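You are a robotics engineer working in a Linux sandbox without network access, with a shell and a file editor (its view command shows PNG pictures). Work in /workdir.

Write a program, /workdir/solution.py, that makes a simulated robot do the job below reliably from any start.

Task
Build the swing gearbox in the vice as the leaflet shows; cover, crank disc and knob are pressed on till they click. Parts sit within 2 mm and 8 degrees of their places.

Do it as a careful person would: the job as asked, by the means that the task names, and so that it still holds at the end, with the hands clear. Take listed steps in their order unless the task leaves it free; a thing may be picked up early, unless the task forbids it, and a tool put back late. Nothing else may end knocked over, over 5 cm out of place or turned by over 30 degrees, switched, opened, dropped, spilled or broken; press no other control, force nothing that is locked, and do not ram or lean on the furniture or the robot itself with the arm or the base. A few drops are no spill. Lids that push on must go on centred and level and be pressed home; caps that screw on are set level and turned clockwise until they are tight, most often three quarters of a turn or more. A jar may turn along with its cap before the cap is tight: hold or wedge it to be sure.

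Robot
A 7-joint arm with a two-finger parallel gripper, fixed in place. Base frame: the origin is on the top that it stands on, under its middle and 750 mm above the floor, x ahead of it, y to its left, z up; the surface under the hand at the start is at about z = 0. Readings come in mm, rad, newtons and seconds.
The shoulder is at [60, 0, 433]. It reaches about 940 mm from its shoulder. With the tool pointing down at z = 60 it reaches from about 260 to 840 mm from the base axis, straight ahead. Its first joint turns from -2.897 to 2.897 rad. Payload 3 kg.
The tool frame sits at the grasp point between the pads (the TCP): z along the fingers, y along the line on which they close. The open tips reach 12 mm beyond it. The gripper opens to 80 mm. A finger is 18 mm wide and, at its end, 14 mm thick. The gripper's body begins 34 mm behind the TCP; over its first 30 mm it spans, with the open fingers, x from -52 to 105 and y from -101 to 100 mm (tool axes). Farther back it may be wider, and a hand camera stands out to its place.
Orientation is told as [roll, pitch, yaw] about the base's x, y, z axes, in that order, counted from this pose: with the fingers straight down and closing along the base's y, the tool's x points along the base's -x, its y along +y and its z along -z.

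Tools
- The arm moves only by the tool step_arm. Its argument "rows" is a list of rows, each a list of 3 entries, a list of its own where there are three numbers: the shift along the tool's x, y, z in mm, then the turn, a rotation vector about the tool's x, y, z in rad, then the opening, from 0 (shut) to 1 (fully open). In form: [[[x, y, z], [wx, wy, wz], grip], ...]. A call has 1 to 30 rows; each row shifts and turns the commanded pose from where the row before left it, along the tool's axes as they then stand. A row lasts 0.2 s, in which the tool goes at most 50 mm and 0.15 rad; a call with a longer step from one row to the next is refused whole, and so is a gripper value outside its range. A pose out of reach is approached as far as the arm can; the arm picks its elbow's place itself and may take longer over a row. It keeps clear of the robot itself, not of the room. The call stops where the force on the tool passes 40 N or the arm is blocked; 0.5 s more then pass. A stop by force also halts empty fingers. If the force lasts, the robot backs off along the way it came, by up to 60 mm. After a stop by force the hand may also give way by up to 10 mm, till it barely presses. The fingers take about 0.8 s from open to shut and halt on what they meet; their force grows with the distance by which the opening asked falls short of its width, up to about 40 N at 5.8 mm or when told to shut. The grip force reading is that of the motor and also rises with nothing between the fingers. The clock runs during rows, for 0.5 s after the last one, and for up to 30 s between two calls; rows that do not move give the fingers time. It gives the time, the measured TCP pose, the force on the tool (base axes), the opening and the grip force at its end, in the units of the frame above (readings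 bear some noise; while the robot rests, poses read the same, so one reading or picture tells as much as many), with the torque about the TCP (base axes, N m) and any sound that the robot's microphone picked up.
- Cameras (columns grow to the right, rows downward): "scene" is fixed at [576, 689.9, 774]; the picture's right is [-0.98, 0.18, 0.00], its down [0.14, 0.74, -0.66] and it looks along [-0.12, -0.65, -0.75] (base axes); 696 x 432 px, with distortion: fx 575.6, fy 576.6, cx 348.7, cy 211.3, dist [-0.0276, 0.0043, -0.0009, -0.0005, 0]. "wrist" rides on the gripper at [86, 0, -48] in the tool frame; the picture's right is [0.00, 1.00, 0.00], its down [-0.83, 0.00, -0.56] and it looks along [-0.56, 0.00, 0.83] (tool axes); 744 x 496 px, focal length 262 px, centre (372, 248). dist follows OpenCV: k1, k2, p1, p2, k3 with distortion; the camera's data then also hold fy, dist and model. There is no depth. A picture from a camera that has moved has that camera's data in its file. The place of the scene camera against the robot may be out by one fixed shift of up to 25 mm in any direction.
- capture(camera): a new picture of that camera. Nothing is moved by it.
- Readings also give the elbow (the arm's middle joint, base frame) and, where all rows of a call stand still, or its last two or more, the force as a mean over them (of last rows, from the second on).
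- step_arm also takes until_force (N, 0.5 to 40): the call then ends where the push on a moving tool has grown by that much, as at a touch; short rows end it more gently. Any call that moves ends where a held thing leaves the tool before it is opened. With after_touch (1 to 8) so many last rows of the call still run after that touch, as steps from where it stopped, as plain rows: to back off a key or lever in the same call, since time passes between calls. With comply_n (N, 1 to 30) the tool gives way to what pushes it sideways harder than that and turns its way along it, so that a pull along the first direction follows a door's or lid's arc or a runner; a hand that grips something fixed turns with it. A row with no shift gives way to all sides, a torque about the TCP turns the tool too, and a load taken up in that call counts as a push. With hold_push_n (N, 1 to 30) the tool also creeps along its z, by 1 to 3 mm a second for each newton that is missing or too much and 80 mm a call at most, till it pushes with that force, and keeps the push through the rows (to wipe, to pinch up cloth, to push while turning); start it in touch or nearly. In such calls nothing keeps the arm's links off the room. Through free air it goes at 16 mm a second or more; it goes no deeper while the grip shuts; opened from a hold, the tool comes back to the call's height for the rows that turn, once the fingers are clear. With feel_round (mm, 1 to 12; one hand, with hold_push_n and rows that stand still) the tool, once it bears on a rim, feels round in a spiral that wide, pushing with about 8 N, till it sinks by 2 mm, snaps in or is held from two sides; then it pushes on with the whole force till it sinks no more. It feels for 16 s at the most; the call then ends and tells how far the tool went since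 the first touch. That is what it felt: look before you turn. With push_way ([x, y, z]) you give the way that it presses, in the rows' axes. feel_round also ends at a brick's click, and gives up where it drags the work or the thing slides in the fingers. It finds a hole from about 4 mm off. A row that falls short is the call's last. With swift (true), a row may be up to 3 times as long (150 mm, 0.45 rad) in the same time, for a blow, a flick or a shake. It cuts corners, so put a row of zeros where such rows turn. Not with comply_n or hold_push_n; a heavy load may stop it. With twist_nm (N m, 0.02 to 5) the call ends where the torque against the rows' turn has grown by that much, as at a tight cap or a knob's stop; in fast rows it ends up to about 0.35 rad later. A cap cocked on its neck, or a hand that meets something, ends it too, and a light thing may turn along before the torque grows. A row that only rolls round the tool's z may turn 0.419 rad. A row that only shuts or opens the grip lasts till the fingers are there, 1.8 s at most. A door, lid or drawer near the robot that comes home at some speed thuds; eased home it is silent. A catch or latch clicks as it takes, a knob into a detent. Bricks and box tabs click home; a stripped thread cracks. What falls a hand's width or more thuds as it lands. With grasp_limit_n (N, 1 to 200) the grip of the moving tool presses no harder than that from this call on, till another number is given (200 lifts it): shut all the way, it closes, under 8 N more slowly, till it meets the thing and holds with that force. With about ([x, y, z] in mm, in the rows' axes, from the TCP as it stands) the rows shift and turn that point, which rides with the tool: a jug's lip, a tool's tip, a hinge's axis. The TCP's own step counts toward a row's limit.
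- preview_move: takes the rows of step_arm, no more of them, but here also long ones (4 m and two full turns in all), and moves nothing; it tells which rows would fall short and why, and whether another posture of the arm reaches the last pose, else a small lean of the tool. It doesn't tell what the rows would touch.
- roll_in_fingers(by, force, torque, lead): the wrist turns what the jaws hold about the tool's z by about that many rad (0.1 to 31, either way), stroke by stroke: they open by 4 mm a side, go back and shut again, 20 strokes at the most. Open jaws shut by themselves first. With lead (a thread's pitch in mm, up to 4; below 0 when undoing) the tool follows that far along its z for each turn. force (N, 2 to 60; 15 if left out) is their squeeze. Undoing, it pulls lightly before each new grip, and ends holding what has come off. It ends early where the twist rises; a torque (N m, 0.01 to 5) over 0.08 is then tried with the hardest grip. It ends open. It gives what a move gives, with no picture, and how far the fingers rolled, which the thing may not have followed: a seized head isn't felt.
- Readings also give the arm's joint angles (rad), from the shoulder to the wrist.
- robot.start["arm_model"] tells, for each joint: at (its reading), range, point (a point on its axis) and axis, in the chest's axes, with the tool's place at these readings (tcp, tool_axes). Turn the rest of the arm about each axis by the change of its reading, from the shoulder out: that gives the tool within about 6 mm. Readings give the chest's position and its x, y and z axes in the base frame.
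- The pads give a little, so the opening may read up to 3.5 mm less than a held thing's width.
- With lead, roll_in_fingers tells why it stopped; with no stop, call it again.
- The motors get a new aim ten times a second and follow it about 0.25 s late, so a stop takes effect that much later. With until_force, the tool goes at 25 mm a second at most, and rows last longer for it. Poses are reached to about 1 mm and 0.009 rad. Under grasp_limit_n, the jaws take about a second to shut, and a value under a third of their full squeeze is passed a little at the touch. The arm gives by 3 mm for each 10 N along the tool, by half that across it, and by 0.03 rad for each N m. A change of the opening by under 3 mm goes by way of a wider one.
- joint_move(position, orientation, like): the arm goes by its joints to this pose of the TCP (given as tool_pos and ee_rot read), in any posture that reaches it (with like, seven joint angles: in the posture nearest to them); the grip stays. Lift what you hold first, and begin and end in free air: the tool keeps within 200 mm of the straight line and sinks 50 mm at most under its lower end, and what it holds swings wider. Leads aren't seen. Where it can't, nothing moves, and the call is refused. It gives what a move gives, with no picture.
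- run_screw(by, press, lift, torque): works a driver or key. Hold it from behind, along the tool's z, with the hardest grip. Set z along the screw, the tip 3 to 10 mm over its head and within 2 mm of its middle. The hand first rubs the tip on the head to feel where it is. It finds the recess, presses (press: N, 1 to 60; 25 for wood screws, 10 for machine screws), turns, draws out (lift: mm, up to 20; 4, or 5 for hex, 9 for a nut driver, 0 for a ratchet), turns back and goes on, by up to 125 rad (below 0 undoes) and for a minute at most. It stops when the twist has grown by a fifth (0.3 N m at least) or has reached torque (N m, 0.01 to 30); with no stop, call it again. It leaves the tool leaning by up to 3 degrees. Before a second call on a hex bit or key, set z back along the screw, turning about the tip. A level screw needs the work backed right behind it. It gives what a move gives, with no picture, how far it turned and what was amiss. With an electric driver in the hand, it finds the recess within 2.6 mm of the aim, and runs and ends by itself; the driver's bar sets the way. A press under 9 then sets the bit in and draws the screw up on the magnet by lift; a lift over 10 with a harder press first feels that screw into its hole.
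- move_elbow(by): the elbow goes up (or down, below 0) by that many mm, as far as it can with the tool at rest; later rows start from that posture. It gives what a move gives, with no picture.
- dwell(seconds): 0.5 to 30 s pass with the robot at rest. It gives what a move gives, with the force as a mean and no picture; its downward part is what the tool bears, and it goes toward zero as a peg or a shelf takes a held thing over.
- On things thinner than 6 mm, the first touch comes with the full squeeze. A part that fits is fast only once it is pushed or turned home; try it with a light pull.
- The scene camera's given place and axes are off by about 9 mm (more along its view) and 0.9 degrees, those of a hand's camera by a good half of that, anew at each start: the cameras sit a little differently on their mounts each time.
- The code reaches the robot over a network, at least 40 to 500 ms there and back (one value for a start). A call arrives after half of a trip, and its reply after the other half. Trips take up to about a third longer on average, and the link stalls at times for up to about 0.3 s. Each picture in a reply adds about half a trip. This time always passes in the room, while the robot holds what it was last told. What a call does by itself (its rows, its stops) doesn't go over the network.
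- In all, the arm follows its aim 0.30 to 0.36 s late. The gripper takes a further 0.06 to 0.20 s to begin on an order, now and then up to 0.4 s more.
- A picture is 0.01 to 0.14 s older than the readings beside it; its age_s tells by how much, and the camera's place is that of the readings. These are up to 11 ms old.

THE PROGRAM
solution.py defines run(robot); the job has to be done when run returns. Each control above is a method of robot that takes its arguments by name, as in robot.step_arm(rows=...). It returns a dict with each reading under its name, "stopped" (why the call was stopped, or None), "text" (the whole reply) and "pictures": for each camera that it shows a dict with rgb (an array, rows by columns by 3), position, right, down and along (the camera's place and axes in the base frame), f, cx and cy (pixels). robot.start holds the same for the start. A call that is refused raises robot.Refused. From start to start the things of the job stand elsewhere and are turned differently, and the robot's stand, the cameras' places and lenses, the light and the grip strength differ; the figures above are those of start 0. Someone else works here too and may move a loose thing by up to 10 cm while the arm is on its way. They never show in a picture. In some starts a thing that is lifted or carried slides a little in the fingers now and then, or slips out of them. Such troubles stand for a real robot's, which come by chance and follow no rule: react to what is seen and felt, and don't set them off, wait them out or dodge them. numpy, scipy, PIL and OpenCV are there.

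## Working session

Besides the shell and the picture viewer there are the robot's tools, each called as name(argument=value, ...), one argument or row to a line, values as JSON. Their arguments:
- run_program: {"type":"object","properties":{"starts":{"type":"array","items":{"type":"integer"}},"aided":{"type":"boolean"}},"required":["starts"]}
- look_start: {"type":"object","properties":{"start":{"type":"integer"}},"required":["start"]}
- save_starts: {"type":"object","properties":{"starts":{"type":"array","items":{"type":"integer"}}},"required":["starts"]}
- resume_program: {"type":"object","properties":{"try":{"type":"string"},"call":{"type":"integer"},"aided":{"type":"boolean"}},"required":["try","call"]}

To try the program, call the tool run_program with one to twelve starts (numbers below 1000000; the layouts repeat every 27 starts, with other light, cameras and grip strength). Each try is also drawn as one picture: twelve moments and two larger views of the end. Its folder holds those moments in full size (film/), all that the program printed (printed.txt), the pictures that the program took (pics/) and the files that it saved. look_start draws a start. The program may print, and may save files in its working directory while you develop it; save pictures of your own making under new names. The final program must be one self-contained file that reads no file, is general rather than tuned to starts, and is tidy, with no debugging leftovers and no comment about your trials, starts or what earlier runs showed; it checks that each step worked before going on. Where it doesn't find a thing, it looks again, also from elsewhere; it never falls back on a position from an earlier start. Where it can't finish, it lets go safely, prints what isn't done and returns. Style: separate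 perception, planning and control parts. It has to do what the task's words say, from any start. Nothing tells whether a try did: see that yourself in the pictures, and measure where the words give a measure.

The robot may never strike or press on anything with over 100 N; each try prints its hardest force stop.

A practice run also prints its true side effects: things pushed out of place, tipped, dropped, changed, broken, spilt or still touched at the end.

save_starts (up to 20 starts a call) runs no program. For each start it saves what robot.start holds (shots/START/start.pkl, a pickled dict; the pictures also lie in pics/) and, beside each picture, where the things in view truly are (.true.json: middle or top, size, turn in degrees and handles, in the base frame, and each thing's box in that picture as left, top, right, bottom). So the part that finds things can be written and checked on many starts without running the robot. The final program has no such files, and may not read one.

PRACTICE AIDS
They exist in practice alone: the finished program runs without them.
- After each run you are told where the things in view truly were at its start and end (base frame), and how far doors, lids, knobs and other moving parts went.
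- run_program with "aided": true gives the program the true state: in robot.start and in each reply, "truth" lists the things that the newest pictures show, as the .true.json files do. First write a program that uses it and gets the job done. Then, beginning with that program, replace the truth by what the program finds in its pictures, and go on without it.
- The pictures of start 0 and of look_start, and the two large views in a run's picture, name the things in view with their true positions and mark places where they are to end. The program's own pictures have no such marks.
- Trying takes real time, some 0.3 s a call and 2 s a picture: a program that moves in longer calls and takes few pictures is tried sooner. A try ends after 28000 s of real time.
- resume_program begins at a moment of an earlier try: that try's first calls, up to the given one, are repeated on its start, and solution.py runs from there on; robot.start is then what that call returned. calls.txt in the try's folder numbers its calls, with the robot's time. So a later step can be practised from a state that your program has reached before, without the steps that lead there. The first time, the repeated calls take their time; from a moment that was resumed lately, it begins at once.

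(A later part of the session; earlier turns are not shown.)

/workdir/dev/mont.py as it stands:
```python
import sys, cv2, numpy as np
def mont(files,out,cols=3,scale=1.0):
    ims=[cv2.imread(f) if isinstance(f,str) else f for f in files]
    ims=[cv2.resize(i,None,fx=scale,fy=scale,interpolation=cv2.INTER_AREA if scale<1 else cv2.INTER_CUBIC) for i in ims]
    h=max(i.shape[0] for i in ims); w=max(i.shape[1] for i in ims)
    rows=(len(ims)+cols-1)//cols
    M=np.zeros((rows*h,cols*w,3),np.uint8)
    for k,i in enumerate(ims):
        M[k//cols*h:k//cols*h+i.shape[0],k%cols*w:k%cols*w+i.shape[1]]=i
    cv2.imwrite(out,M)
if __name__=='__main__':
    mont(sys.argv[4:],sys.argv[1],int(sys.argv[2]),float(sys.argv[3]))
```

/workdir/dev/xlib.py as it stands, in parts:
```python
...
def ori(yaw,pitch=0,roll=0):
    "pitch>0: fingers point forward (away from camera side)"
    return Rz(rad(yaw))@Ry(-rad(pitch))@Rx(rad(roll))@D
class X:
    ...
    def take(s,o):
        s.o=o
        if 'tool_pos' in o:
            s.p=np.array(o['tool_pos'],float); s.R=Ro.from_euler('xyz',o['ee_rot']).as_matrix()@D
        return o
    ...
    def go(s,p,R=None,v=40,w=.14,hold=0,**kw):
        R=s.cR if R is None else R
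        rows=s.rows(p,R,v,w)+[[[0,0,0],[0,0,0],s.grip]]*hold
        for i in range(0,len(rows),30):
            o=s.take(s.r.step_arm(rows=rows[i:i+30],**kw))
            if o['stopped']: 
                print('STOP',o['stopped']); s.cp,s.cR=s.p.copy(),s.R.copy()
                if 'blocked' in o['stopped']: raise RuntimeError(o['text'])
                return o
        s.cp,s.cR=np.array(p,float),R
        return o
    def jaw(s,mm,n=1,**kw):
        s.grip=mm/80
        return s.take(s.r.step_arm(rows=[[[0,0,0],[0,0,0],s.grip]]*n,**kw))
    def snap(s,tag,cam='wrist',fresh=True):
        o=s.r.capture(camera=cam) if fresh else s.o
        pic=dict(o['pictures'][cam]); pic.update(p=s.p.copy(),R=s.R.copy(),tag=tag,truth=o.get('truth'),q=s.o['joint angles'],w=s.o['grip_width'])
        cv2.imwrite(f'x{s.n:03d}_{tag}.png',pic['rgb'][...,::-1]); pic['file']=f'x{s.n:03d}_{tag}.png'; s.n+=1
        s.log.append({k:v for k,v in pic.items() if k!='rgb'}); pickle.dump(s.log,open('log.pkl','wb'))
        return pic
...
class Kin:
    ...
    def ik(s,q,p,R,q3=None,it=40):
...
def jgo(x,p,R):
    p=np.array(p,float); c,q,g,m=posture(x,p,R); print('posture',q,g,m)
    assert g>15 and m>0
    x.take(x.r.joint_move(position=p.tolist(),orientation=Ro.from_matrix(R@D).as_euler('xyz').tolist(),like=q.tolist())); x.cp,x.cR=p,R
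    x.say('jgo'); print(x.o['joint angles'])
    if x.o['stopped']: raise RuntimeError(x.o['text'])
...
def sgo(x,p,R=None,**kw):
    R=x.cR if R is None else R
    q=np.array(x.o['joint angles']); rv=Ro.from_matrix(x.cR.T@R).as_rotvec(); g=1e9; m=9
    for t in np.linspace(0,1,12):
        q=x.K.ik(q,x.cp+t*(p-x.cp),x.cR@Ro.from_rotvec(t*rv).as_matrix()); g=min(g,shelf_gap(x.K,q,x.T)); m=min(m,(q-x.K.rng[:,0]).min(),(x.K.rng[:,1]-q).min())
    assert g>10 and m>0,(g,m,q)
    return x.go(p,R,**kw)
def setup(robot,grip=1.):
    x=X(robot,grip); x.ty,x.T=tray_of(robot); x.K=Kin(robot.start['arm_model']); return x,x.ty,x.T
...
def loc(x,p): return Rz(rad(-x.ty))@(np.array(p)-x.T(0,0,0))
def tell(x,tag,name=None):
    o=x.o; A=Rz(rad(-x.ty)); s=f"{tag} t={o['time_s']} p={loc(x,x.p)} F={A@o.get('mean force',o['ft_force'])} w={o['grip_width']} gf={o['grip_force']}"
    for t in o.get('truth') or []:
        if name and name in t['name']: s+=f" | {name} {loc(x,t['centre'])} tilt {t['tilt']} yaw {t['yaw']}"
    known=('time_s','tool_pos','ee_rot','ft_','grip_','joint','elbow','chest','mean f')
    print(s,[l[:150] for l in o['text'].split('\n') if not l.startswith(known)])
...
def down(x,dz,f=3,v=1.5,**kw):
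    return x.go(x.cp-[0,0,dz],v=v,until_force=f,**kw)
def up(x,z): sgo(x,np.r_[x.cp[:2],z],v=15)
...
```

```bash
cd /workdir; cat runs/009*/printed.txt | head -16|cut -c1-150; python dev/mont.py v/a.png 2 1.3 runs/009*/x*png
```

```text
posture [ 0.5   0.66  0.    2.   -0.    0.47  1.29] 82.26350386122868 0.7916155880944669
jgo t 2.0 p [583.7 285.6 120. ] err [ 0.03 -0.42  0.  ] rerr [-2.83  2.83 -0.6 ] F [0.2, -0.2, 0.4] T [0.03, 0.0, -0.01] w 80.1 0.0 stop None []
[0.508, 0.665, -0.009, 2.0, 0.007, 0.48, 1.281]
jm t 3.1 p [583.6 285.7 117.3] err [-0.07 -0.32  0.3 ] rerr [-2.83  0.   -0.6 ] F [-0.1, 0.7, -0.4] T [0.0, -0.03, -0.01] w 80.1 0.0 stop None []
jm t 4.2 p [583.5 285.7 114. ] err [-0.17 -0.32  0.  ] rerr [-4.24  1.42 -0.61] F [-0.1, 0.1, -0.2] T [0.01, 0.0, 0.01] w 80.1 0.0 stop None []
jm t 5.3 p [583.5 285.9 110.9] err [-0.17 -0.12 -0.1 ] rerr [-4.24  1.42 -0.61] F [0.1, 0.4, -0.8] T [-0.02, 0.02, 0.03] w 80.1 0.1 stop None []
jm t 6.4 p [583.9 286.1 100.8] err [ 0.23  0.08 -0.2 ] rerr [-4.24  1.42 -0.61] F [-0.3, 1.2, -1.0] T [-0.01, 0.0, -0.01] w 80.1 0.0 stop None []
jm t 7.6 p [583.7 286.  100.7] err [-0.47 -0.02 -0.3 ] rerr [-4.24  1.42 -0.61] F [-0.2, 0.6, 0.5] T [0.01, 0.0, -0.02] w 80.1 0.0 stop None []
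jm t 8.7 p [583.7 286.9 100.6] err [-0.47  0.38 -0.4 ] rerr [-4.24  1.42 -0.61] F [-0.4, -0.6, 0.0] T [-0.03, -0.01, 0.03] w 80.1 0.1 stop None []
jm t 9.8 p [583.7 286.9 100.6] err [-0.47  0.38 -0.4 ] rerr [-4.24  1.42 -0.61] F [-0.1, 0.4, -0.5] T [-0.02, -0.03, -0.01] w 80.1 0.1 stop None []
posture [ 0.5   0.65  0.    2.01 -0.    0.48  1.29] 82.9268681381098 0.791615444832922
jgo t 11.1 p [583.8 286.  125.4] err [ 0.13 -0.02  0.4 ] rerr [-2.83  0.   -0.6 ] F [0.7, 0.7, 0.0] T [0.0, 0.04, -0.01] w 80.1 0.0 stop None []
[0.511, 0.653, -0.01, 2.005, 0.009, 0.485, 1.279]
at 2 t=20.1 p=[-115.    -54.82   30.5 ] F=[ 0.07  0.35 -0.4 ] w=25.9 gf=0.0 | washer [-114.51  -55.46   20.  ] tilt 0 yaw -135.0 []
shut t=22.0 p=[-114.93  -54.89   30.3 ] F=[-0.13  0.08 -0.06] w=15.2 gf=10.3 | washer [-114.51  -55.46   20.  ] tilt 1 yaw -135.0 []
lift t=23.7 p=[-115.14  -54.68   40.9 ] F=[0.21 0.21 0.2 ] w=15.2 gf=10.7 | washer [-115.22  -54.75   30.  ] tilt 1 yaw -135.0 []
```

View /workdir/v/a.png

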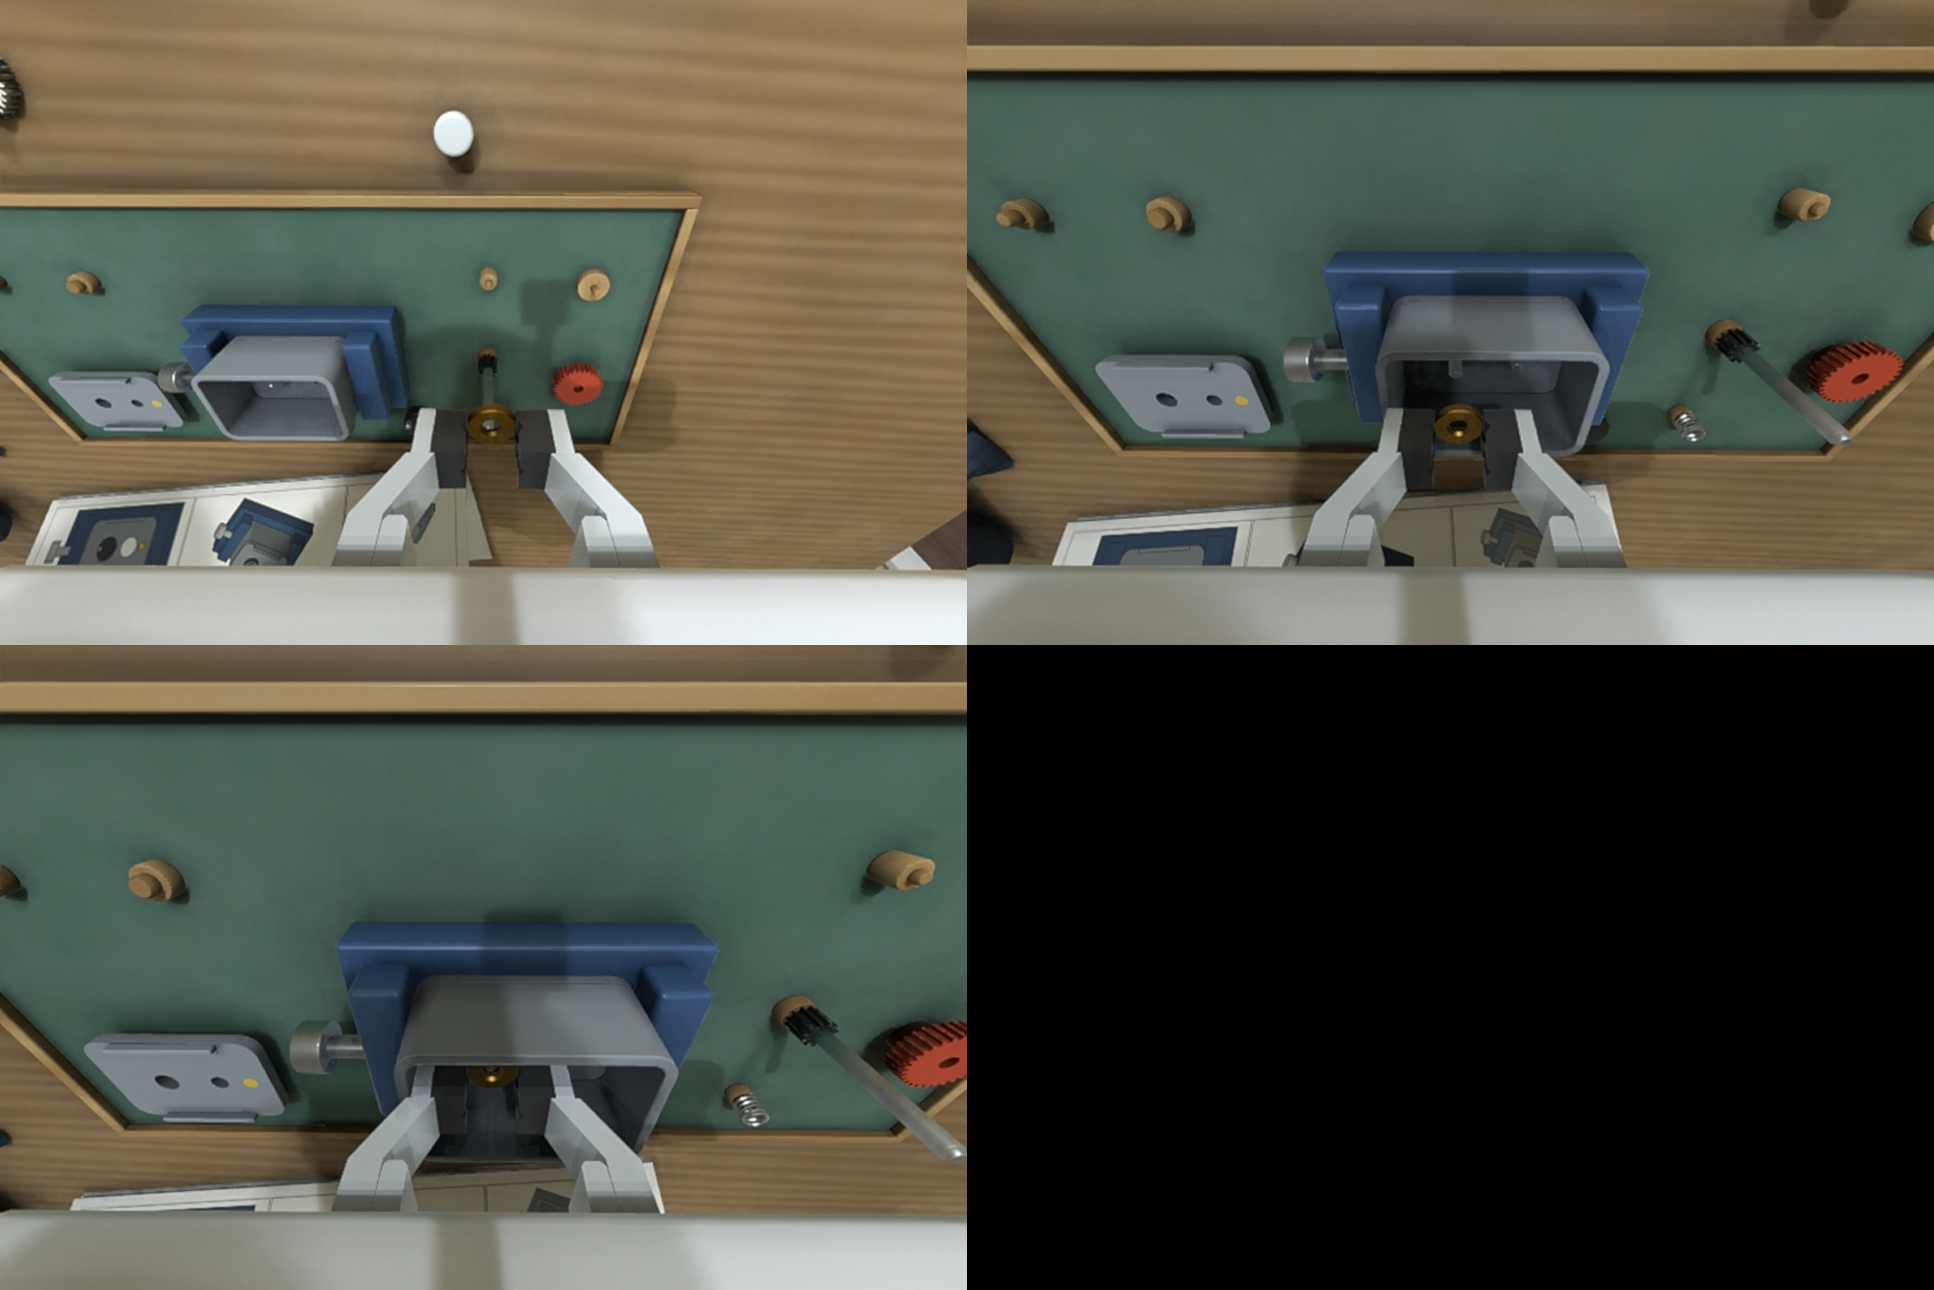

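```bash
cd /workdir; tail -8 runs/009*/calls.txt; cat >> dev/xlib.py <<'E'
def jm(x,p,R=None):
    R=x.cR if R is None else R; p=np.array(p,float)
    x.take(x.r.joint_move(position=p.tolist(),orientation=Ro.from_matrix(R@D).as_euler('xyz').tolist(),like=x.K.ik(x.o['joint angles'],p,R).tolist())); x.cp,x.cR=p,R
def pick(x,name,xy,tipz,w,yaw,f=20,zs=125):
    T=x.T; R=ori(x.ty+yaw); jgo(x,T(*xy,125),R); x.jaw(w+10)
    sgo(x,T(*xy,tipz+12.3+20)); down(x,18,4,4); jm(x,T(*xy,tipz+12.3)); tell(x,f'at',name)
    x.jaw(0,grasp_limit_n=f); tell(x,'shut',name)
    x.go(x.cp+[0,0,12],v=3); tell(x,'lift',name); up(x,zs); x.snap(name); tell(x,'up',name)
def true(x,name): return loc(x,[t for t in x.o['truth'] if name in t['name']][0]['centre'])
E
cat > dev/e1.py <<'E'
def run(robot):
    x,ty,T=setup(robot,0.); x.cR=ori(ty+90)
    x.jaw(18.5); tell(x,'open','washer'); x.go(x.cp+T(-2.5,0,2)-T(0,0,0)); tell(x,'away','washer'); up(x,125); tell(x,'up','washer'); x.snap('a')
    pick(x,'crank gear',true(x,'crank gear')[:2],28.5,8,90,40,zs=135)
    jgo(x,T(11,0,135),ori(ty+90)); jm(x,T(11,0,44.2+40.8+2)); tell(x,'over','crank gear')
    for i in range(6):
        o=down(x,3,5); tell(x,'down','crank gear')
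        if o['stopped']: break
    x.snap('g')
    if x.p[2]>80: return
    x.jaw(18); tell(x,'open','crank gear'); up(x,125); tell(x,'up','crank gear'); x.snap('g')
    pick(x,'shaft',(-115,5),54,6,90,40,zs=145)
    jgo(x,T(-13,0,145),ori(ty+90)); jm(x,T(-13,0,39.5+52.3+3)); tell(x,'over','shaft')
    for i in range(6):
        o=down(x,3,5); tell(x,'down','shaft')
        if o['stopped']: break
    x.snap('s')
E
cat dev/xlib.py dev/e1.py > solution.py
```

```text
33 42.4 s step_arm
34 42.6 s capture
35 44.2 s step_arm
36 45.7 s step_arm
37 47.2 s step_arm
38 48.7 s step_arm
39 50.2 s step_arm
40 50.5 s capture
```

resume_program(
  try="009_start0",
  call=39,
  aided=true,
)

```text
start 0: the program ran to its end; ended at 103 s after 39 calls; force stops 0; side effects: gb shaft is still touched; picture: runs/010_start0/film.png
truly, at the start (base frame, mm): thrust washer middle [583.0, 286.0, 20.0], turned -135.0 degrees; crank gear middle [351.0, 190.0, 21.0], turned -141.0 degrees; clutch shaft middle [626.0, 244.0, 42.0], turned -135.0 degrees; worm wheel middle [679.0, 276.0, 20.0], turned -135.0 degrees; clutch spring middle [665.0, 205.0, 20.0], turned -135.0 degrees; gearbox cover middle [467.0, 35.0, 21.0], turned -135.0 degrees; crank disc middle [631.0, 165.0, 16.0], turned -175.0 degrees; pull knob middle [521.0, 326.0, 11.0], turned -154.0 degrees; gearbox housing middle [535.0, 160.0, 35.0], turned -135.0 degrees; gearbox tray middle [541.0, 166.0, 11.0], turned -135.0 degrees
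truly, at the end (base frame, mm): crank gear middle [534.0, 158.0, 56.0], turned -146.0 degrees; clutch shaft middle [550.0, 175.0, 60.0], turned -135.0 degrees; worm wheel middle [679.0, 276.0, 20.0], turned -135.0 degrees; clutch spring middle [665.0, 205.0, 20.0], turned -135.0 degrees; gearbox cover middle [467.0, 35.0, 21.0], turned -135.0 degrees; crank disc middle [631.0, 165.0, 16.0], turned -175.0 degrees; pull knob middle [521.0, 326.0, 11.0], turned -154.0 degrees; gearbox housing middle [535.0, 160.0, 35.0], turned -135.0 degrees; gearbox tray middle [541.0, 166.0, 11.0], turned -135.0 degrees; gearbox leaflet middle [657.0, -90.0, 133.0], turned -127.0 degrees
=[ 0.42 -0.42 -1.  ] w=6.6 gf=40.1 | crank gear [11.36 -0.31 55.  ] tilt 0 yaw -146.0 ["stopped in row 2: the force on the tool changed by as much as was asked; the commanded pose now lies on the row's line, as far along as the tool got"]
open t=78.9 p=[10.37  0.68 76.1 ] F=[ 0.04 -0.08  0.18] w=17.8 gf=0.1 | crank gear [10.65  0.4  56.  ] tilt 0 yaw -146.0 []
up t=80.6 p=[ 11.22  -0.59 125.1 ] F=[-0.28 -0.71  0.4 ] w=17.8 gf=0.1 | crank gear [10.65  0.4  56.  ] tilt 0 yaw -146.0 []
posture [ 0.71  0.72 -0.3   1.91  0.38  0.56  0.94] 112.94139309674415 1.0029129544475004
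jgo t 82.8 p [625.6 244.2 124.6] err [-0.5  0.6 -0.4] rerr [-1.42 -1.41 -3.6 ] F [0.6, -0.4, 0.1] T [0.04, 0.0, 0.01] w 17.8 0.0 stop None []
[0.698, 0.723, -0.284, 1.916, 0.356, 0.552, 0.965]
at t=88.7 p=[-115.22    5.63   66.7 ] F=[0.49 0.07 1.2 ] w=15.8 gf=0.0 | shaft [-115.22    4.64   42.  ] tilt 0 yaw -135.0 []
shut t=90.0 p=[-115.22    5.63   66.6 ] F=[-0.36 -0.06  0.01] w=4.8 gf=39.9 | shaft [-115.22    4.64   42.  ] tilt 0 yaw -135.0 []
lift t=91.7 p=[-116.13    4.86   78.7 ] F=[-0.64  0.07  1.1 ] w=4.8 gf=40.2 | shaft [-115.92    3.94   54.  ] tilt 0 yaw -135.0 []
up t=93.6 p=[-116.49    3.51  145.7 ] F=[ 1.34 -0.49  0.9 ] w=4.8 gf=40.1 | shaft [-116.63    3.23  121.  ] tilt 0 yaw -135.0 []
posture [ 0.69  0.49 -0.3   2.29  0.36  0.4   0.87] 111.75017444349714 0.746542407249748
jgo t 95.7 p [550.5 175.  144.6] err [ 0.06 -0.01 -0.4 ] rerr [-0.01 -2.83 -5.6 ] F [-0.4, 0.1, 1.0] T [0.03, 0.01, 0.02] w 4.8 40.2 stop None []
[0.684, 0.49, -0.297, 2.292, 0.358, 0.398, 0.88]
over t=97.0 p=[-12.97  -0.16  94.8 ] F=[0.07 0.21 0.2 ] w=4.8 gf=39.7 | shaft [-13.39  -1.01  70.  ] tilt 0 yaw -135.0 []
down t=98.3 p=[-12.97  -0.31  92.5 ] F=[-0.35  0.78 -0.3 ] w=4.8 gf=39.7 | shaft [-12.68  -1.72  68.  ] tilt 0 yaw -135.0 []
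down t=99.6 p=[-12.54   0.26  89.  ] F=[-1.27  0.85 -0.9 ] w=4.8 gf=39.9 | shaft [-12.68  -0.31  64.  ] tilt 0 yaw -135.0 []
down t=100.9 p=[-12.47   0.47  86.1 ] F=[-0.14 -0.42 -0.3 ] w=4.8 gf=40.0 | shaft [-12.68  -0.31  61.  ] tilt 0 yaw -135.0 []
STOP stopped in row 2: the force on the tool changed by as much as was asked; the commanded pose now lies on the row's line, as far along as the tool got
down t=102.3 p=[-12.54   0.68  84.9 ] F=[-0.35 -0.21 -0.2 ] w=4.8 gf=40.0 | shaft [-12.68  -0.31  60.  ] tilt 0 yaw -135.0 ["stopped in row 2: the force on the tool changed by as much as was asked; the commanded pose now lies on the row's line, as far along as the tool got"]
```

```bash
cd /workdir; head -24 runs/010*/printed.txt | cut -c1-170; sed -i "s/print('posture',q,g,m)/pass/; s/x.say('jgo'); print(x.o\['joint angles'\])/pass/; s/print('STOP',o\['stopped'\]); //; s/l\[:150\]/l[:75]/" dev/xlib.py
cat > dev/e1.py <<'E'
def seat(x,name,n,dz=3,f=5):
    for i in range(n):
        o=down(x,dz,f); tell(x,'down',name)
        if o['stopped']: break
def run(robot):
    x,ty,T=setup(robot,0.); x.cR=ori(ty+90)
    x.jaw(16); tell(x,'open','shaft'); up(x,125); tell(x,'up','shaft'); x.snap('a')
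    pick(x,'wheel',(-175,20),17,29,180,20)
    jgo(x,T(-13,0,125),ori(ty+180)); jm(x,T(-13,0,88+13.3+2)); tell(x,'over','wheel')
    seat(x,'wheel',6,4.5)
    x.jaw(36); tell(x,'open','wheel'); up(x,125); tell(x,'up','wheel'); x.snap('w')
    pick(x,'spring',(-115,60),17,11,180,12)
    jgo(x,T(-13,0,125),ori(ty+180)); jm(x,T(-13,0,88+15.3+2)); tell(x,'over','spring')
    seat(x,'spring',6,4.5)
    x.jaw(20); tell(x,'open','spring'); up(x,125); tell(x,'up','spring'); x.snap('w')
    pick(x,'cover',(145,40),17,50,180,40)
    jgo(x,T(0,0,125),ori(ty+180)); jm(x,T(0,0,88+13.3+2)); tell(x,'over','cover')
    seat(x,'cover',8,4.5); x.snap('c')
E
cat dev/xlib.py dev/e1.py > solution.py; tail -1 runs/010*/calls.txt
```

```text
open t=52.0 p=[ 9.73 -0.23 56.9 ] F=[-2.81 -0.33  0.49] w=17.9 gf=0.0 | washer [10.65 -1.01 34.  ] tilt 0 yaw -140.0 []
away t=53.1 p=[ 9.09 -0.73 58.8 ] F=[-0.14  0.   -0.1 ] w=18.4 gf=0.1 | washer [10.65 -1.01 34.  ] tilt 0 yaw -140.0 []
up t=55.0 p=[  7.68  -0.73 124.  ] F=[-0.57 -0.42  0.4 ] w=18.4 gf=0.2 | washer [10.65 -1.01 34.  ] tilt 0 yaw -140.0 []
posture [ 1.09  0.32 -0.3   2.76  0.92  0.12  0.67] 183.4836066914761 0.27784521750711644
jgo t 57.7 p [351.5 190.1 125.2] err [0.5 0.1 0.2] rerr [ 4.24  1.41 -1.61] F [0.3, -0.9, -0.4] T [-0.01, 0.01, -0.03] w 18.4 0.0 stop None []
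[1.068, 0.321, -0.279, 2.761, 0.913, 0.113, 0.681]
at t=63.1 p=[ 117.07 -151.7    41.  ] F=[-0.28 -0.42  0.2 ] w=18.4 gf=0.1 | crank gear [ 117.42 -151.63   21.  ] tilt 0 yaw -141.0 []
shut t=64.5 p=[ 117.35 -151.7    41.2 ] F=[0.04 0.21 0.68] w=6.5 gf=39.7 | crank gear [ 117.42 -151.63   21.  ] tilt 0 yaw -145.0 []
lift t=66.2 p=[ 117.07 -152.12   52.2 ] F=[ 0.21 -0.49 -0.1 ] w=6.6 gf=39.7 | crank gear [ 117.42 -151.63   31.  ] tilt 0 yaw -145.0 []
up t=68.3 p=[ 116.79 -151.41  134.8 ] F=[-0.07  0.07 -0.5 ] w=6.6 gf=39.9 | crank gear [ 116.72 -150.92  114.  ] tilt 0 yaw -145.0 []
posture [ 0.68  0.48 -0.3   2.35  0.41  0.35  0.81] 110.97326771562763 0.6827408728369284
jgo t 70.5 p [533.7 158.4 135. ] err [0.23 0.36 0.  ] rerr [-0.71 -3.53 -3.6 ] F [0.1, 0.1, -0.1] T [0.02, 0.01, -0.01] w 6.6 40.2 stop None []
[0.674, 0.48, -0.291, 2.356, 0.398, 0.344, 0.827]
over t=71.9 p=[11.36 -0.02 87.7 ] F=[ 0.42 -0.42 -0.4 ] w=6.6 gf=40.1 | crank gear [10.65  0.4  67.  ] tilt 0 yaw -146.0 []
down t=73.2 p=[11.5  -0.87 84.4 ] F=[0.   0.14 0.2 ] w=6.6 gf=40.7 | crank gear [11.36 -0.31 64.  ] tilt 0 yaw -146.0 []
down t=74.5 p=[11.36 -0.16 81.4 ] F=[-1.48 -2.47  0.  ] w=6.6 gf=39.9 | crank gear [11.36 -0.31 61.  ] tilt 0 yaw -146.0 []
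down t=75.8 p=[11.14 -0.23 78.3 ] F=[ 0.57 -1.13 -0.4 ] w=6.6 gf=40.4 | crank gear [11.36 -0.31 58.  ] tilt 0 yaw -146.0 []
STOP stopped in row 2: the force on the tool changed by as much as was asked; the commanded pose now lies on the row's line, as far along as the tool got
down t=77.2 p=[11.07 -0.45 76.3 ] F=[ 0.42 -0.42 -1.  ] w=6.6 gf=40.1 | crank gear [11.36 -0.31 55.  ] tilt 0 yaw -146.0 ["stopped in row 2: the force on the tool changed
open t=78.9 p=[10.37  0.68 76.1 ] F=[ 0.04 -0.08  0.18] w=17.8 gf=0.1 | crank gear [10.65  0.4  56.  ] tilt 0 yaw -146.0 []
up t=80.6 p=[ 11.22  -0.59 125.1 ] F=[-0.28 -0.71  0.4 ] w=17.8 gf=0.1 | crank gear [10.65  0.4  56.  ] tilt 0 yaw -146.0 []
posture [ 0.71  0.72 -0.3   1.91  0.38  0.56  0.94] 112.94139309674415 1.0029129544475004
jgo t 82.8 p [625.6 244.2 124.6] err [-0.5  0.6 -0.4] rerr [-1.42 -1.41 -3.6 ] F [0.6, -0.4, 0.1] T [0.04, 0.0, 0.01] w 17.8 0.0 stop None []
[0.698, 0.723, -0.284, 1.916, 0.356, 0.552, 0.965]
78 102.6 s capture
```

```bash
cd /workdir && ls && ls dev runs && cat dev/xlib.py && cat dev/e1.py
```

```text
dev
pics
runs
shots
solution.py
start0
v
dev:
ba0.pkl
ba0.py
ba1.pkl
ba1.py
ba2.py
crop.py
e1.py
fk.py
g.py
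layouts.py
mont.py
xlib.py

runs:
003_start25
004_start4
005_start16
006_start16
007_start11
007_start12
007_start16
007_start25
008_start0
009_start0
010_start0
import numpy as np, pickle, os, time, cv2
from scipy.spatial.transform import Rotation as Ro
np.set_printoptions(precision=2,suppress=True,linewidth=200)
D=np.diag([-1.,1,-1])
def Rz(a): return Ro.from_rotvec([0,0,a]).as_matrix()
def Ry(a): return Ro.from_rotvec([0,a,0]).as_matrix()
def Rx(a): return Ro.from_rotvec([a,0,0]).as_matrix()
rad=np.radians
CAM_T=np.array([86.,0,-49.2]); CAM_R=np.array([[0,1,0],[-.827,0,-.562],[-.562,0,.827]]).T
def ori(yaw,pitch=0,roll=0):
    "pitch>0: fingers point forward (away from camera side)"
    return Rz(rad(yaw))@Ry(-rad(pitch))@Rx(rad(roll))@D
class X:
    def __init__(s,robot,grip=1.0):
        s.r=robot; s.grip=grip; s.n=0; s.log=[]; s.take(robot.start); s.cp,s.cR=s.p.copy(),s.R.copy()
    def take(s,o):
        s.o=o
        if 'tool_pos' in o:
            s.p=np.array(o['tool_pos'],float); s.R=Ro.from_euler('xyz',o['ee_rot']).as_matrix()@D
        return o
    def say(s,tag=''):
        o=s.o
        print(tag,'t',o['time_s'],'p',s.p,'err',s.p-s.cp,'rerr',1000*Ro.from_matrix(s.R@s.cR.T).as_rotvec(),'F',o['ft_force'],'T',o['ft_torque'],'w',o['grip_width'],o['grip_force'],'stop',o['stopped'],[l for l in o['text'].split('\n') if 'sound' in l or 'click' in l])
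    def rows(s,p,R,v=40,w=.14):
        rv=Ro.from_matrix(s.cR.T@R).as_rotvec(); d=np.array(p)-s.cp
        n=int(max(1,np.ceil(np.linalg.norm(d)/v),np.ceil(np.linalg.norm(rv)/w)))
        out=[]; Rc=s.cR
        for i in range(n):
            out.append([(Rc.T@d/n).tolist(),(rv/n).tolist(),s.grip]); Rc=Rc@Ro.from_rotvec(rv/n).as_matrix()
        return out
    def go(s,p,R=None,v=40,w=.14,hold=0,**kw):
        R=s.cR if R is None else R
        rows=s.rows(p,R,v,w)+[[[0,0,0],[0,0,0],s.grip]]*hold
        for i in range(0,len(rows),30):
            o=s.take(s.r.step_arm(rows=rows[i:i+30],**kw))
            if o['stopped']: 
                s.cp,s.cR=s.p.copy(),s.R.copy()
                if 'blocked' in o['stopped']: raise RuntimeError(o['text'])
                return o
        s.cp,s.cR=np.array(p,float),R
        return o
    def jaw(s,mm,n=1,**kw):
        s.grip=mm/80
        return s.take(s.r.step_arm(rows=[[[0,0,0],[0,0,0],s.grip]]*n,**kw))
    def snap(s,tag,cam='wrist',fresh=True):
        o=s.r.capture(camera=cam) if fresh else s.o
        pic=dict(o['pictures'][cam]); pic.update(p=s.p.copy(),R=s.R.copy(),tag=tag,truth=o.get('truth'),q=s.o['joint angles'],w=s.o['grip_width'])
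        cv2.imwrite(f'x{s.n:03d}_{tag}.png',pic['rgb'][...,::-1]); pic['file']=f'x{s.n:03d}_{tag}.png'; s.n+=1
        s.log.append({k:v for k,v in pic.items() if k!='rgb'}); pickle.dump(s.log,open('log.pkl','wb'))
        return pic
    def view(s,target,dist,R,tag,px=(0,0)):
        d=R@CAM_R@np.array([px[0]/262.,px[1]/262.,1]); d/=np.linalg.norm(d)
        s.go(np.array(target)-dist*d-R@CAM_T,R,hold=1); s.say(tag); return s.snap(tag)

def tray_of(robot):
    c=[t for t in robot.start['truth'] if t['name']=='gearbox cover'][0]
    A=Rz(rad(c['yaw'])); C=np.array(c['centre'])*[1,1,0]-A@[145,40,0]
    return c['yaw'],(lambda *p: C+A@np.array(p,float))
class Kin:
    def __init__(s,m):
        s.at=np.array(m['at']); s.ax=np.array(m['axis']); s.ax/=np.linalg.norm(s.ax,axis=1)[:,None]
        s.pt=np.array(m['point'])+[0,0,433]; s.tcp=np.array(m['tcp'])+[0,0,433]; s.R0=np.array(m['tool_axes']).T; s.rng=np.array(m['range'])
    def fk(s,q):
        R=np.eye(3); t=np.zeros(3); P=[]; A=[]
        Rs=Ro.from_rotvec(s.ax*(np.array(q)-s.at)[:,None]).as_matrix()
        for a,p,Rj in zip(s.ax,s.pt,Rs):
            P.append(R@p+t); A.append(R@a); t=t+R@(p-Rj@p); R=R@Rj
        return np.array(P),np.array(A),R@s.tcp+t,R@s.R0
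    def ik(s,q,p,R,q3=None,it=40):
        q=np.array(q,float)
        for _ in range(it):
            P,A,pp,RR=s.fk(q)
            J=np.vstack([np.cross(A,pp-P).T/1000,A.T]); e=np.r_[(p-pp)/1000,Ro.from_matrix(R@RR.T).as_rotvec()]
            if q3 is not None: J=np.vstack([J,np.eye(7)[2]]); e=np.r_[e,q3-q[2]]
            if abs(e).max()<1e-5: break
            dq=J.T@np.linalg.solve(J@J.T+1e-6*np.eye(len(e)),e); q+=dq*min(1,.3/abs(dq).max())
        return q
def spheres(K,q):
    P,A,p,R=K.fk(q)
    S=[(P[2],70),(P[3]+60*A[3],80),(P[3]-60*A[3],80),(P[4],85),(P[6]-110*A[6],90)]
    S+=[(P[4]-t*A[4],70) for t in(180,240,300)]+[(P[4]-t*A[4]+70*A[5],65) for t in(0,60,120,180)]
    return np.array([c for c,r in S]),np.array([r for c,r in S])
def shelf_gap(K,q,T):
    c,r=spheres(K,q); n=T(0,1,0)-T(0,0,0); dy=70-(c-T(0,0,0))@n; dz=612-c[:,2]
    return (np.where((dy>0)|(dz>0),np.hypot(np.maximum(dy,0),np.maximum(dz,0)),np.maximum(dy,dz))-r).min()
def posture(x,p,R):
    K=x.K; best=None; az=np.arctan2(p[1],p[0]); yaw=np.arctan2(-R[0,1],R[1,1])
    for q3 in np.arange(-1.2,1.21,.3):
        q7=(az-yaw+.785+np.pi)%(2*np.pi)-np.pi-.785
        q=K.ik([az-q3,.5,q3,2.1,0,.7,q7],p,R,q3)
        if np.linalg.norm(K.fk(q)[2]-p)>1: continue
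        m=min((q-K.rng[:,0]).min(),(K.rng[:,1]-q).min()); g=shelf_gap(K,q,x.T)
        c=abs(q3)+max(0,70-g)/10+10*max(0,.3-m)
        if best is None or c<best[0]: best=(c,q,g,m)
    return best
def jgo(x,p,R):
    p=np.array(p,float); c,q,g,m=posture(x,p,R); pass
    assert g>15 and m>0
    x.take(x.r.joint_move(position=p.tolist(),orientation=Ro.from_matrix(R@D).as_euler('xyz').tolist(),like=q.tolist())); x.cp,x.cR=p,R
    pass
    if x.o['stopped']: raise RuntimeError(x.o['text'])
def vpose(target,dist,R,px=(0,0)):
    d=R@CAM_R@np.array([px[0]/262.,px[1]/262.,1]); d/=np.linalg.norm(d)
    return np.array(target)-dist*d-R@CAM_T
def sgo(x,p,R=None,**kw):
    R=x.cR if R is None else R
    q=np.array(x.o['joint angles']); rv=Ro.from_matrix(x.cR.T@R).as_rotvec(); g=1e9; m=9
    for t in np.linspace(0,1,12):
        q=x.K.ik(q,x.cp+t*(p-x.cp),x.cR@Ro.from_rotvec(t*rv).as_matrix()); g=min(g,shelf_gap(x.K,q,x.T)); m=min(m,(q-x.K.rng[:,0]).min(),(x.K.rng[:,1]-q).min())
    assert g>10 and m>0,(g,m,q)
    return x.go(p,R,**kw)
def setup(robot,grip=1.):
    x=X(robot,grip); x.ty,x.T=tray_of(robot); x.K=Kin(robot.start['arm_model']); return x,x.ty,x.T
def jview(x,target,dist,R,tag,px=(0,0),zs=150):
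    p=vpose(target,dist,R,px)
    if x.cp[2]<zs-1: sgo(x,np.r_[x.cp[:2],zs])
    jgo(x,np.r_[p[:2],max(zs,p[2])],R); sgo(x,p,R,hold=1); x.say(tag); return x.snap(tag)
def loc(x,p): return Rz(rad(-x.ty))@(np.array(p)-x.T(0,0,0))
def tell(x,tag,name=None):
    o=x.o; A=Rz(rad(-x.ty)); s=f"{tag} t={o['time_s']} p={loc(x,x.p)} F={A@o.get('mean force',o['ft_force'])} w={o['grip_width']} gf={o['grip_force']}"
    for t in o.get('truth') or []:
        if name and name in t['name']: s+=f" | {name} {loc(x,t['centre'])} tilt {t['tilt']} yaw {t['yaw']}"
    known=('time_s','tool_pos','ee_rot','ft_','grip_','joint','elbow','chest','mean f')
    print(s,[l[:75] for l in o['text'].split('\n') if not l.startswith(known)])
def fine(x,p,R=None,tol=.25,ztol=.7,n=12):
    R=x.cR if R is None else R
    if np.linalg.norm(p-x.cp)>2: sgo(x,p,R,v=15)
    for i in range(n):
        e=p-x.p
        if np.hypot(*e[:2])<tol and abs(e[2])<ztol: break
        x.go(x.cp+.7*e,R)
    return i
def down(x,dz,f=3,v=1.5,**kw):
    return x.go(x.cp-[0,0,dz],v=v,until_force=f,**kw)
def up(x,z): sgo(x,np.r_[x.cp[:2],z],v=15)
def pick(x,name,xy,tipz,w,yaw,f=20):
    T=x.T; R=ori(x.ty+yaw); jgo(x,T(*xy,125),R); x.jaw(w+10)
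    fine(x,T(*xy,tipz+12.3+18),tol=1,ztol=2); down(x,18,4,4); n=fine(x,T(*xy,tipz+12.3)); tell(x,f'at {n}',name)
    x.jaw(0,grasp_limit_n=f); tell(x,'shut',name)
    x.go(x.cp+[0,0,12],v=3); tell(x,'lift',name); up(x,125); x.snap(name); tell(x,'up',name)
def jm(x,p,R=None):
    R=x.cR if R is None else R; p=np.array(p,float)
    x.take(x.r.joint_move(position=p.tolist(),orientation=Ro.from_matrix(R@D).as_euler('xyz').tolist(),like=x.K.ik(x.o['joint angles'],p,R).tolist())); x.cp,x.cR=p,R
def pick(x,name,xy,tipz,w,yaw,f=20,zs=125):
    T=x.T; R=ori(x.ty+yaw); jgo(x,T(*xy,125),R); x.jaw(w+10)
    sgo(x,T(*xy,tipz+12.3+20)); down(x,18,4,4); jm(x,T(*xy,tipz+12.3)); tell(x,f'at',name)
    x.jaw(0,grasp_limit_n=f); tell(x,'shut',name)
    x.go(x.cp+[0,0,12],v=3); tell(x,'lift',name); up(x,zs); x.snap(name); tell(x,'up',name)
def true(x,name): return loc(x,[t for t in x.o['truth'] if name in t['name']][0]['centre'])
def seat(x,name,n,dz=3,f=5):
    for i in range(n):
        o=down(x,dz,f); tell(x,'down',name)
        if o['stopped']: break
def run(robot):
    x,ty,T=setup(robot,0.); x.cR=ori(ty+90)
    x.jaw(16); tell(x,'open','shaft'); up(x,125); tell(x,'up','shaft'); x.snap('a')
    pick(x,'wheel',(-175,20),17,29,180,20)
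    jgo(x,T(-13,0,125),ori(ty+180)); jm(x,T(-13,0,88+13.3+2)); tell(x,'over','wheel')
    seat(x,'wheel',6,4.5)
    x.jaw(36); tell(x,'open','wheel'); up(x,125); tell(x,'up','wheel'); x.snap('w')
    pick(x,'spring',(-115,60),17,11,180,12)
    jgo(x,T(-13,0,125),ori(ty+180)); jm(x,T(-13,0,88+15.3+2)); tell(x,'over','spring')
    seat(x,'spring',6,4.5)
    x.jaw(20); tell(x,'open','spring'); up(x,125); tell(x,'up','spring'); x.snap('w')
    pick(x,'cover',(145,40),17,50,180,40)
    jgo(x,T(0,0,125),ori(ty+180)); jm(x,T(0,0,88+13.3+2)); tell(x,'over','cover')
    seat(x,'cover',8,4.5); x.snap('c')
```

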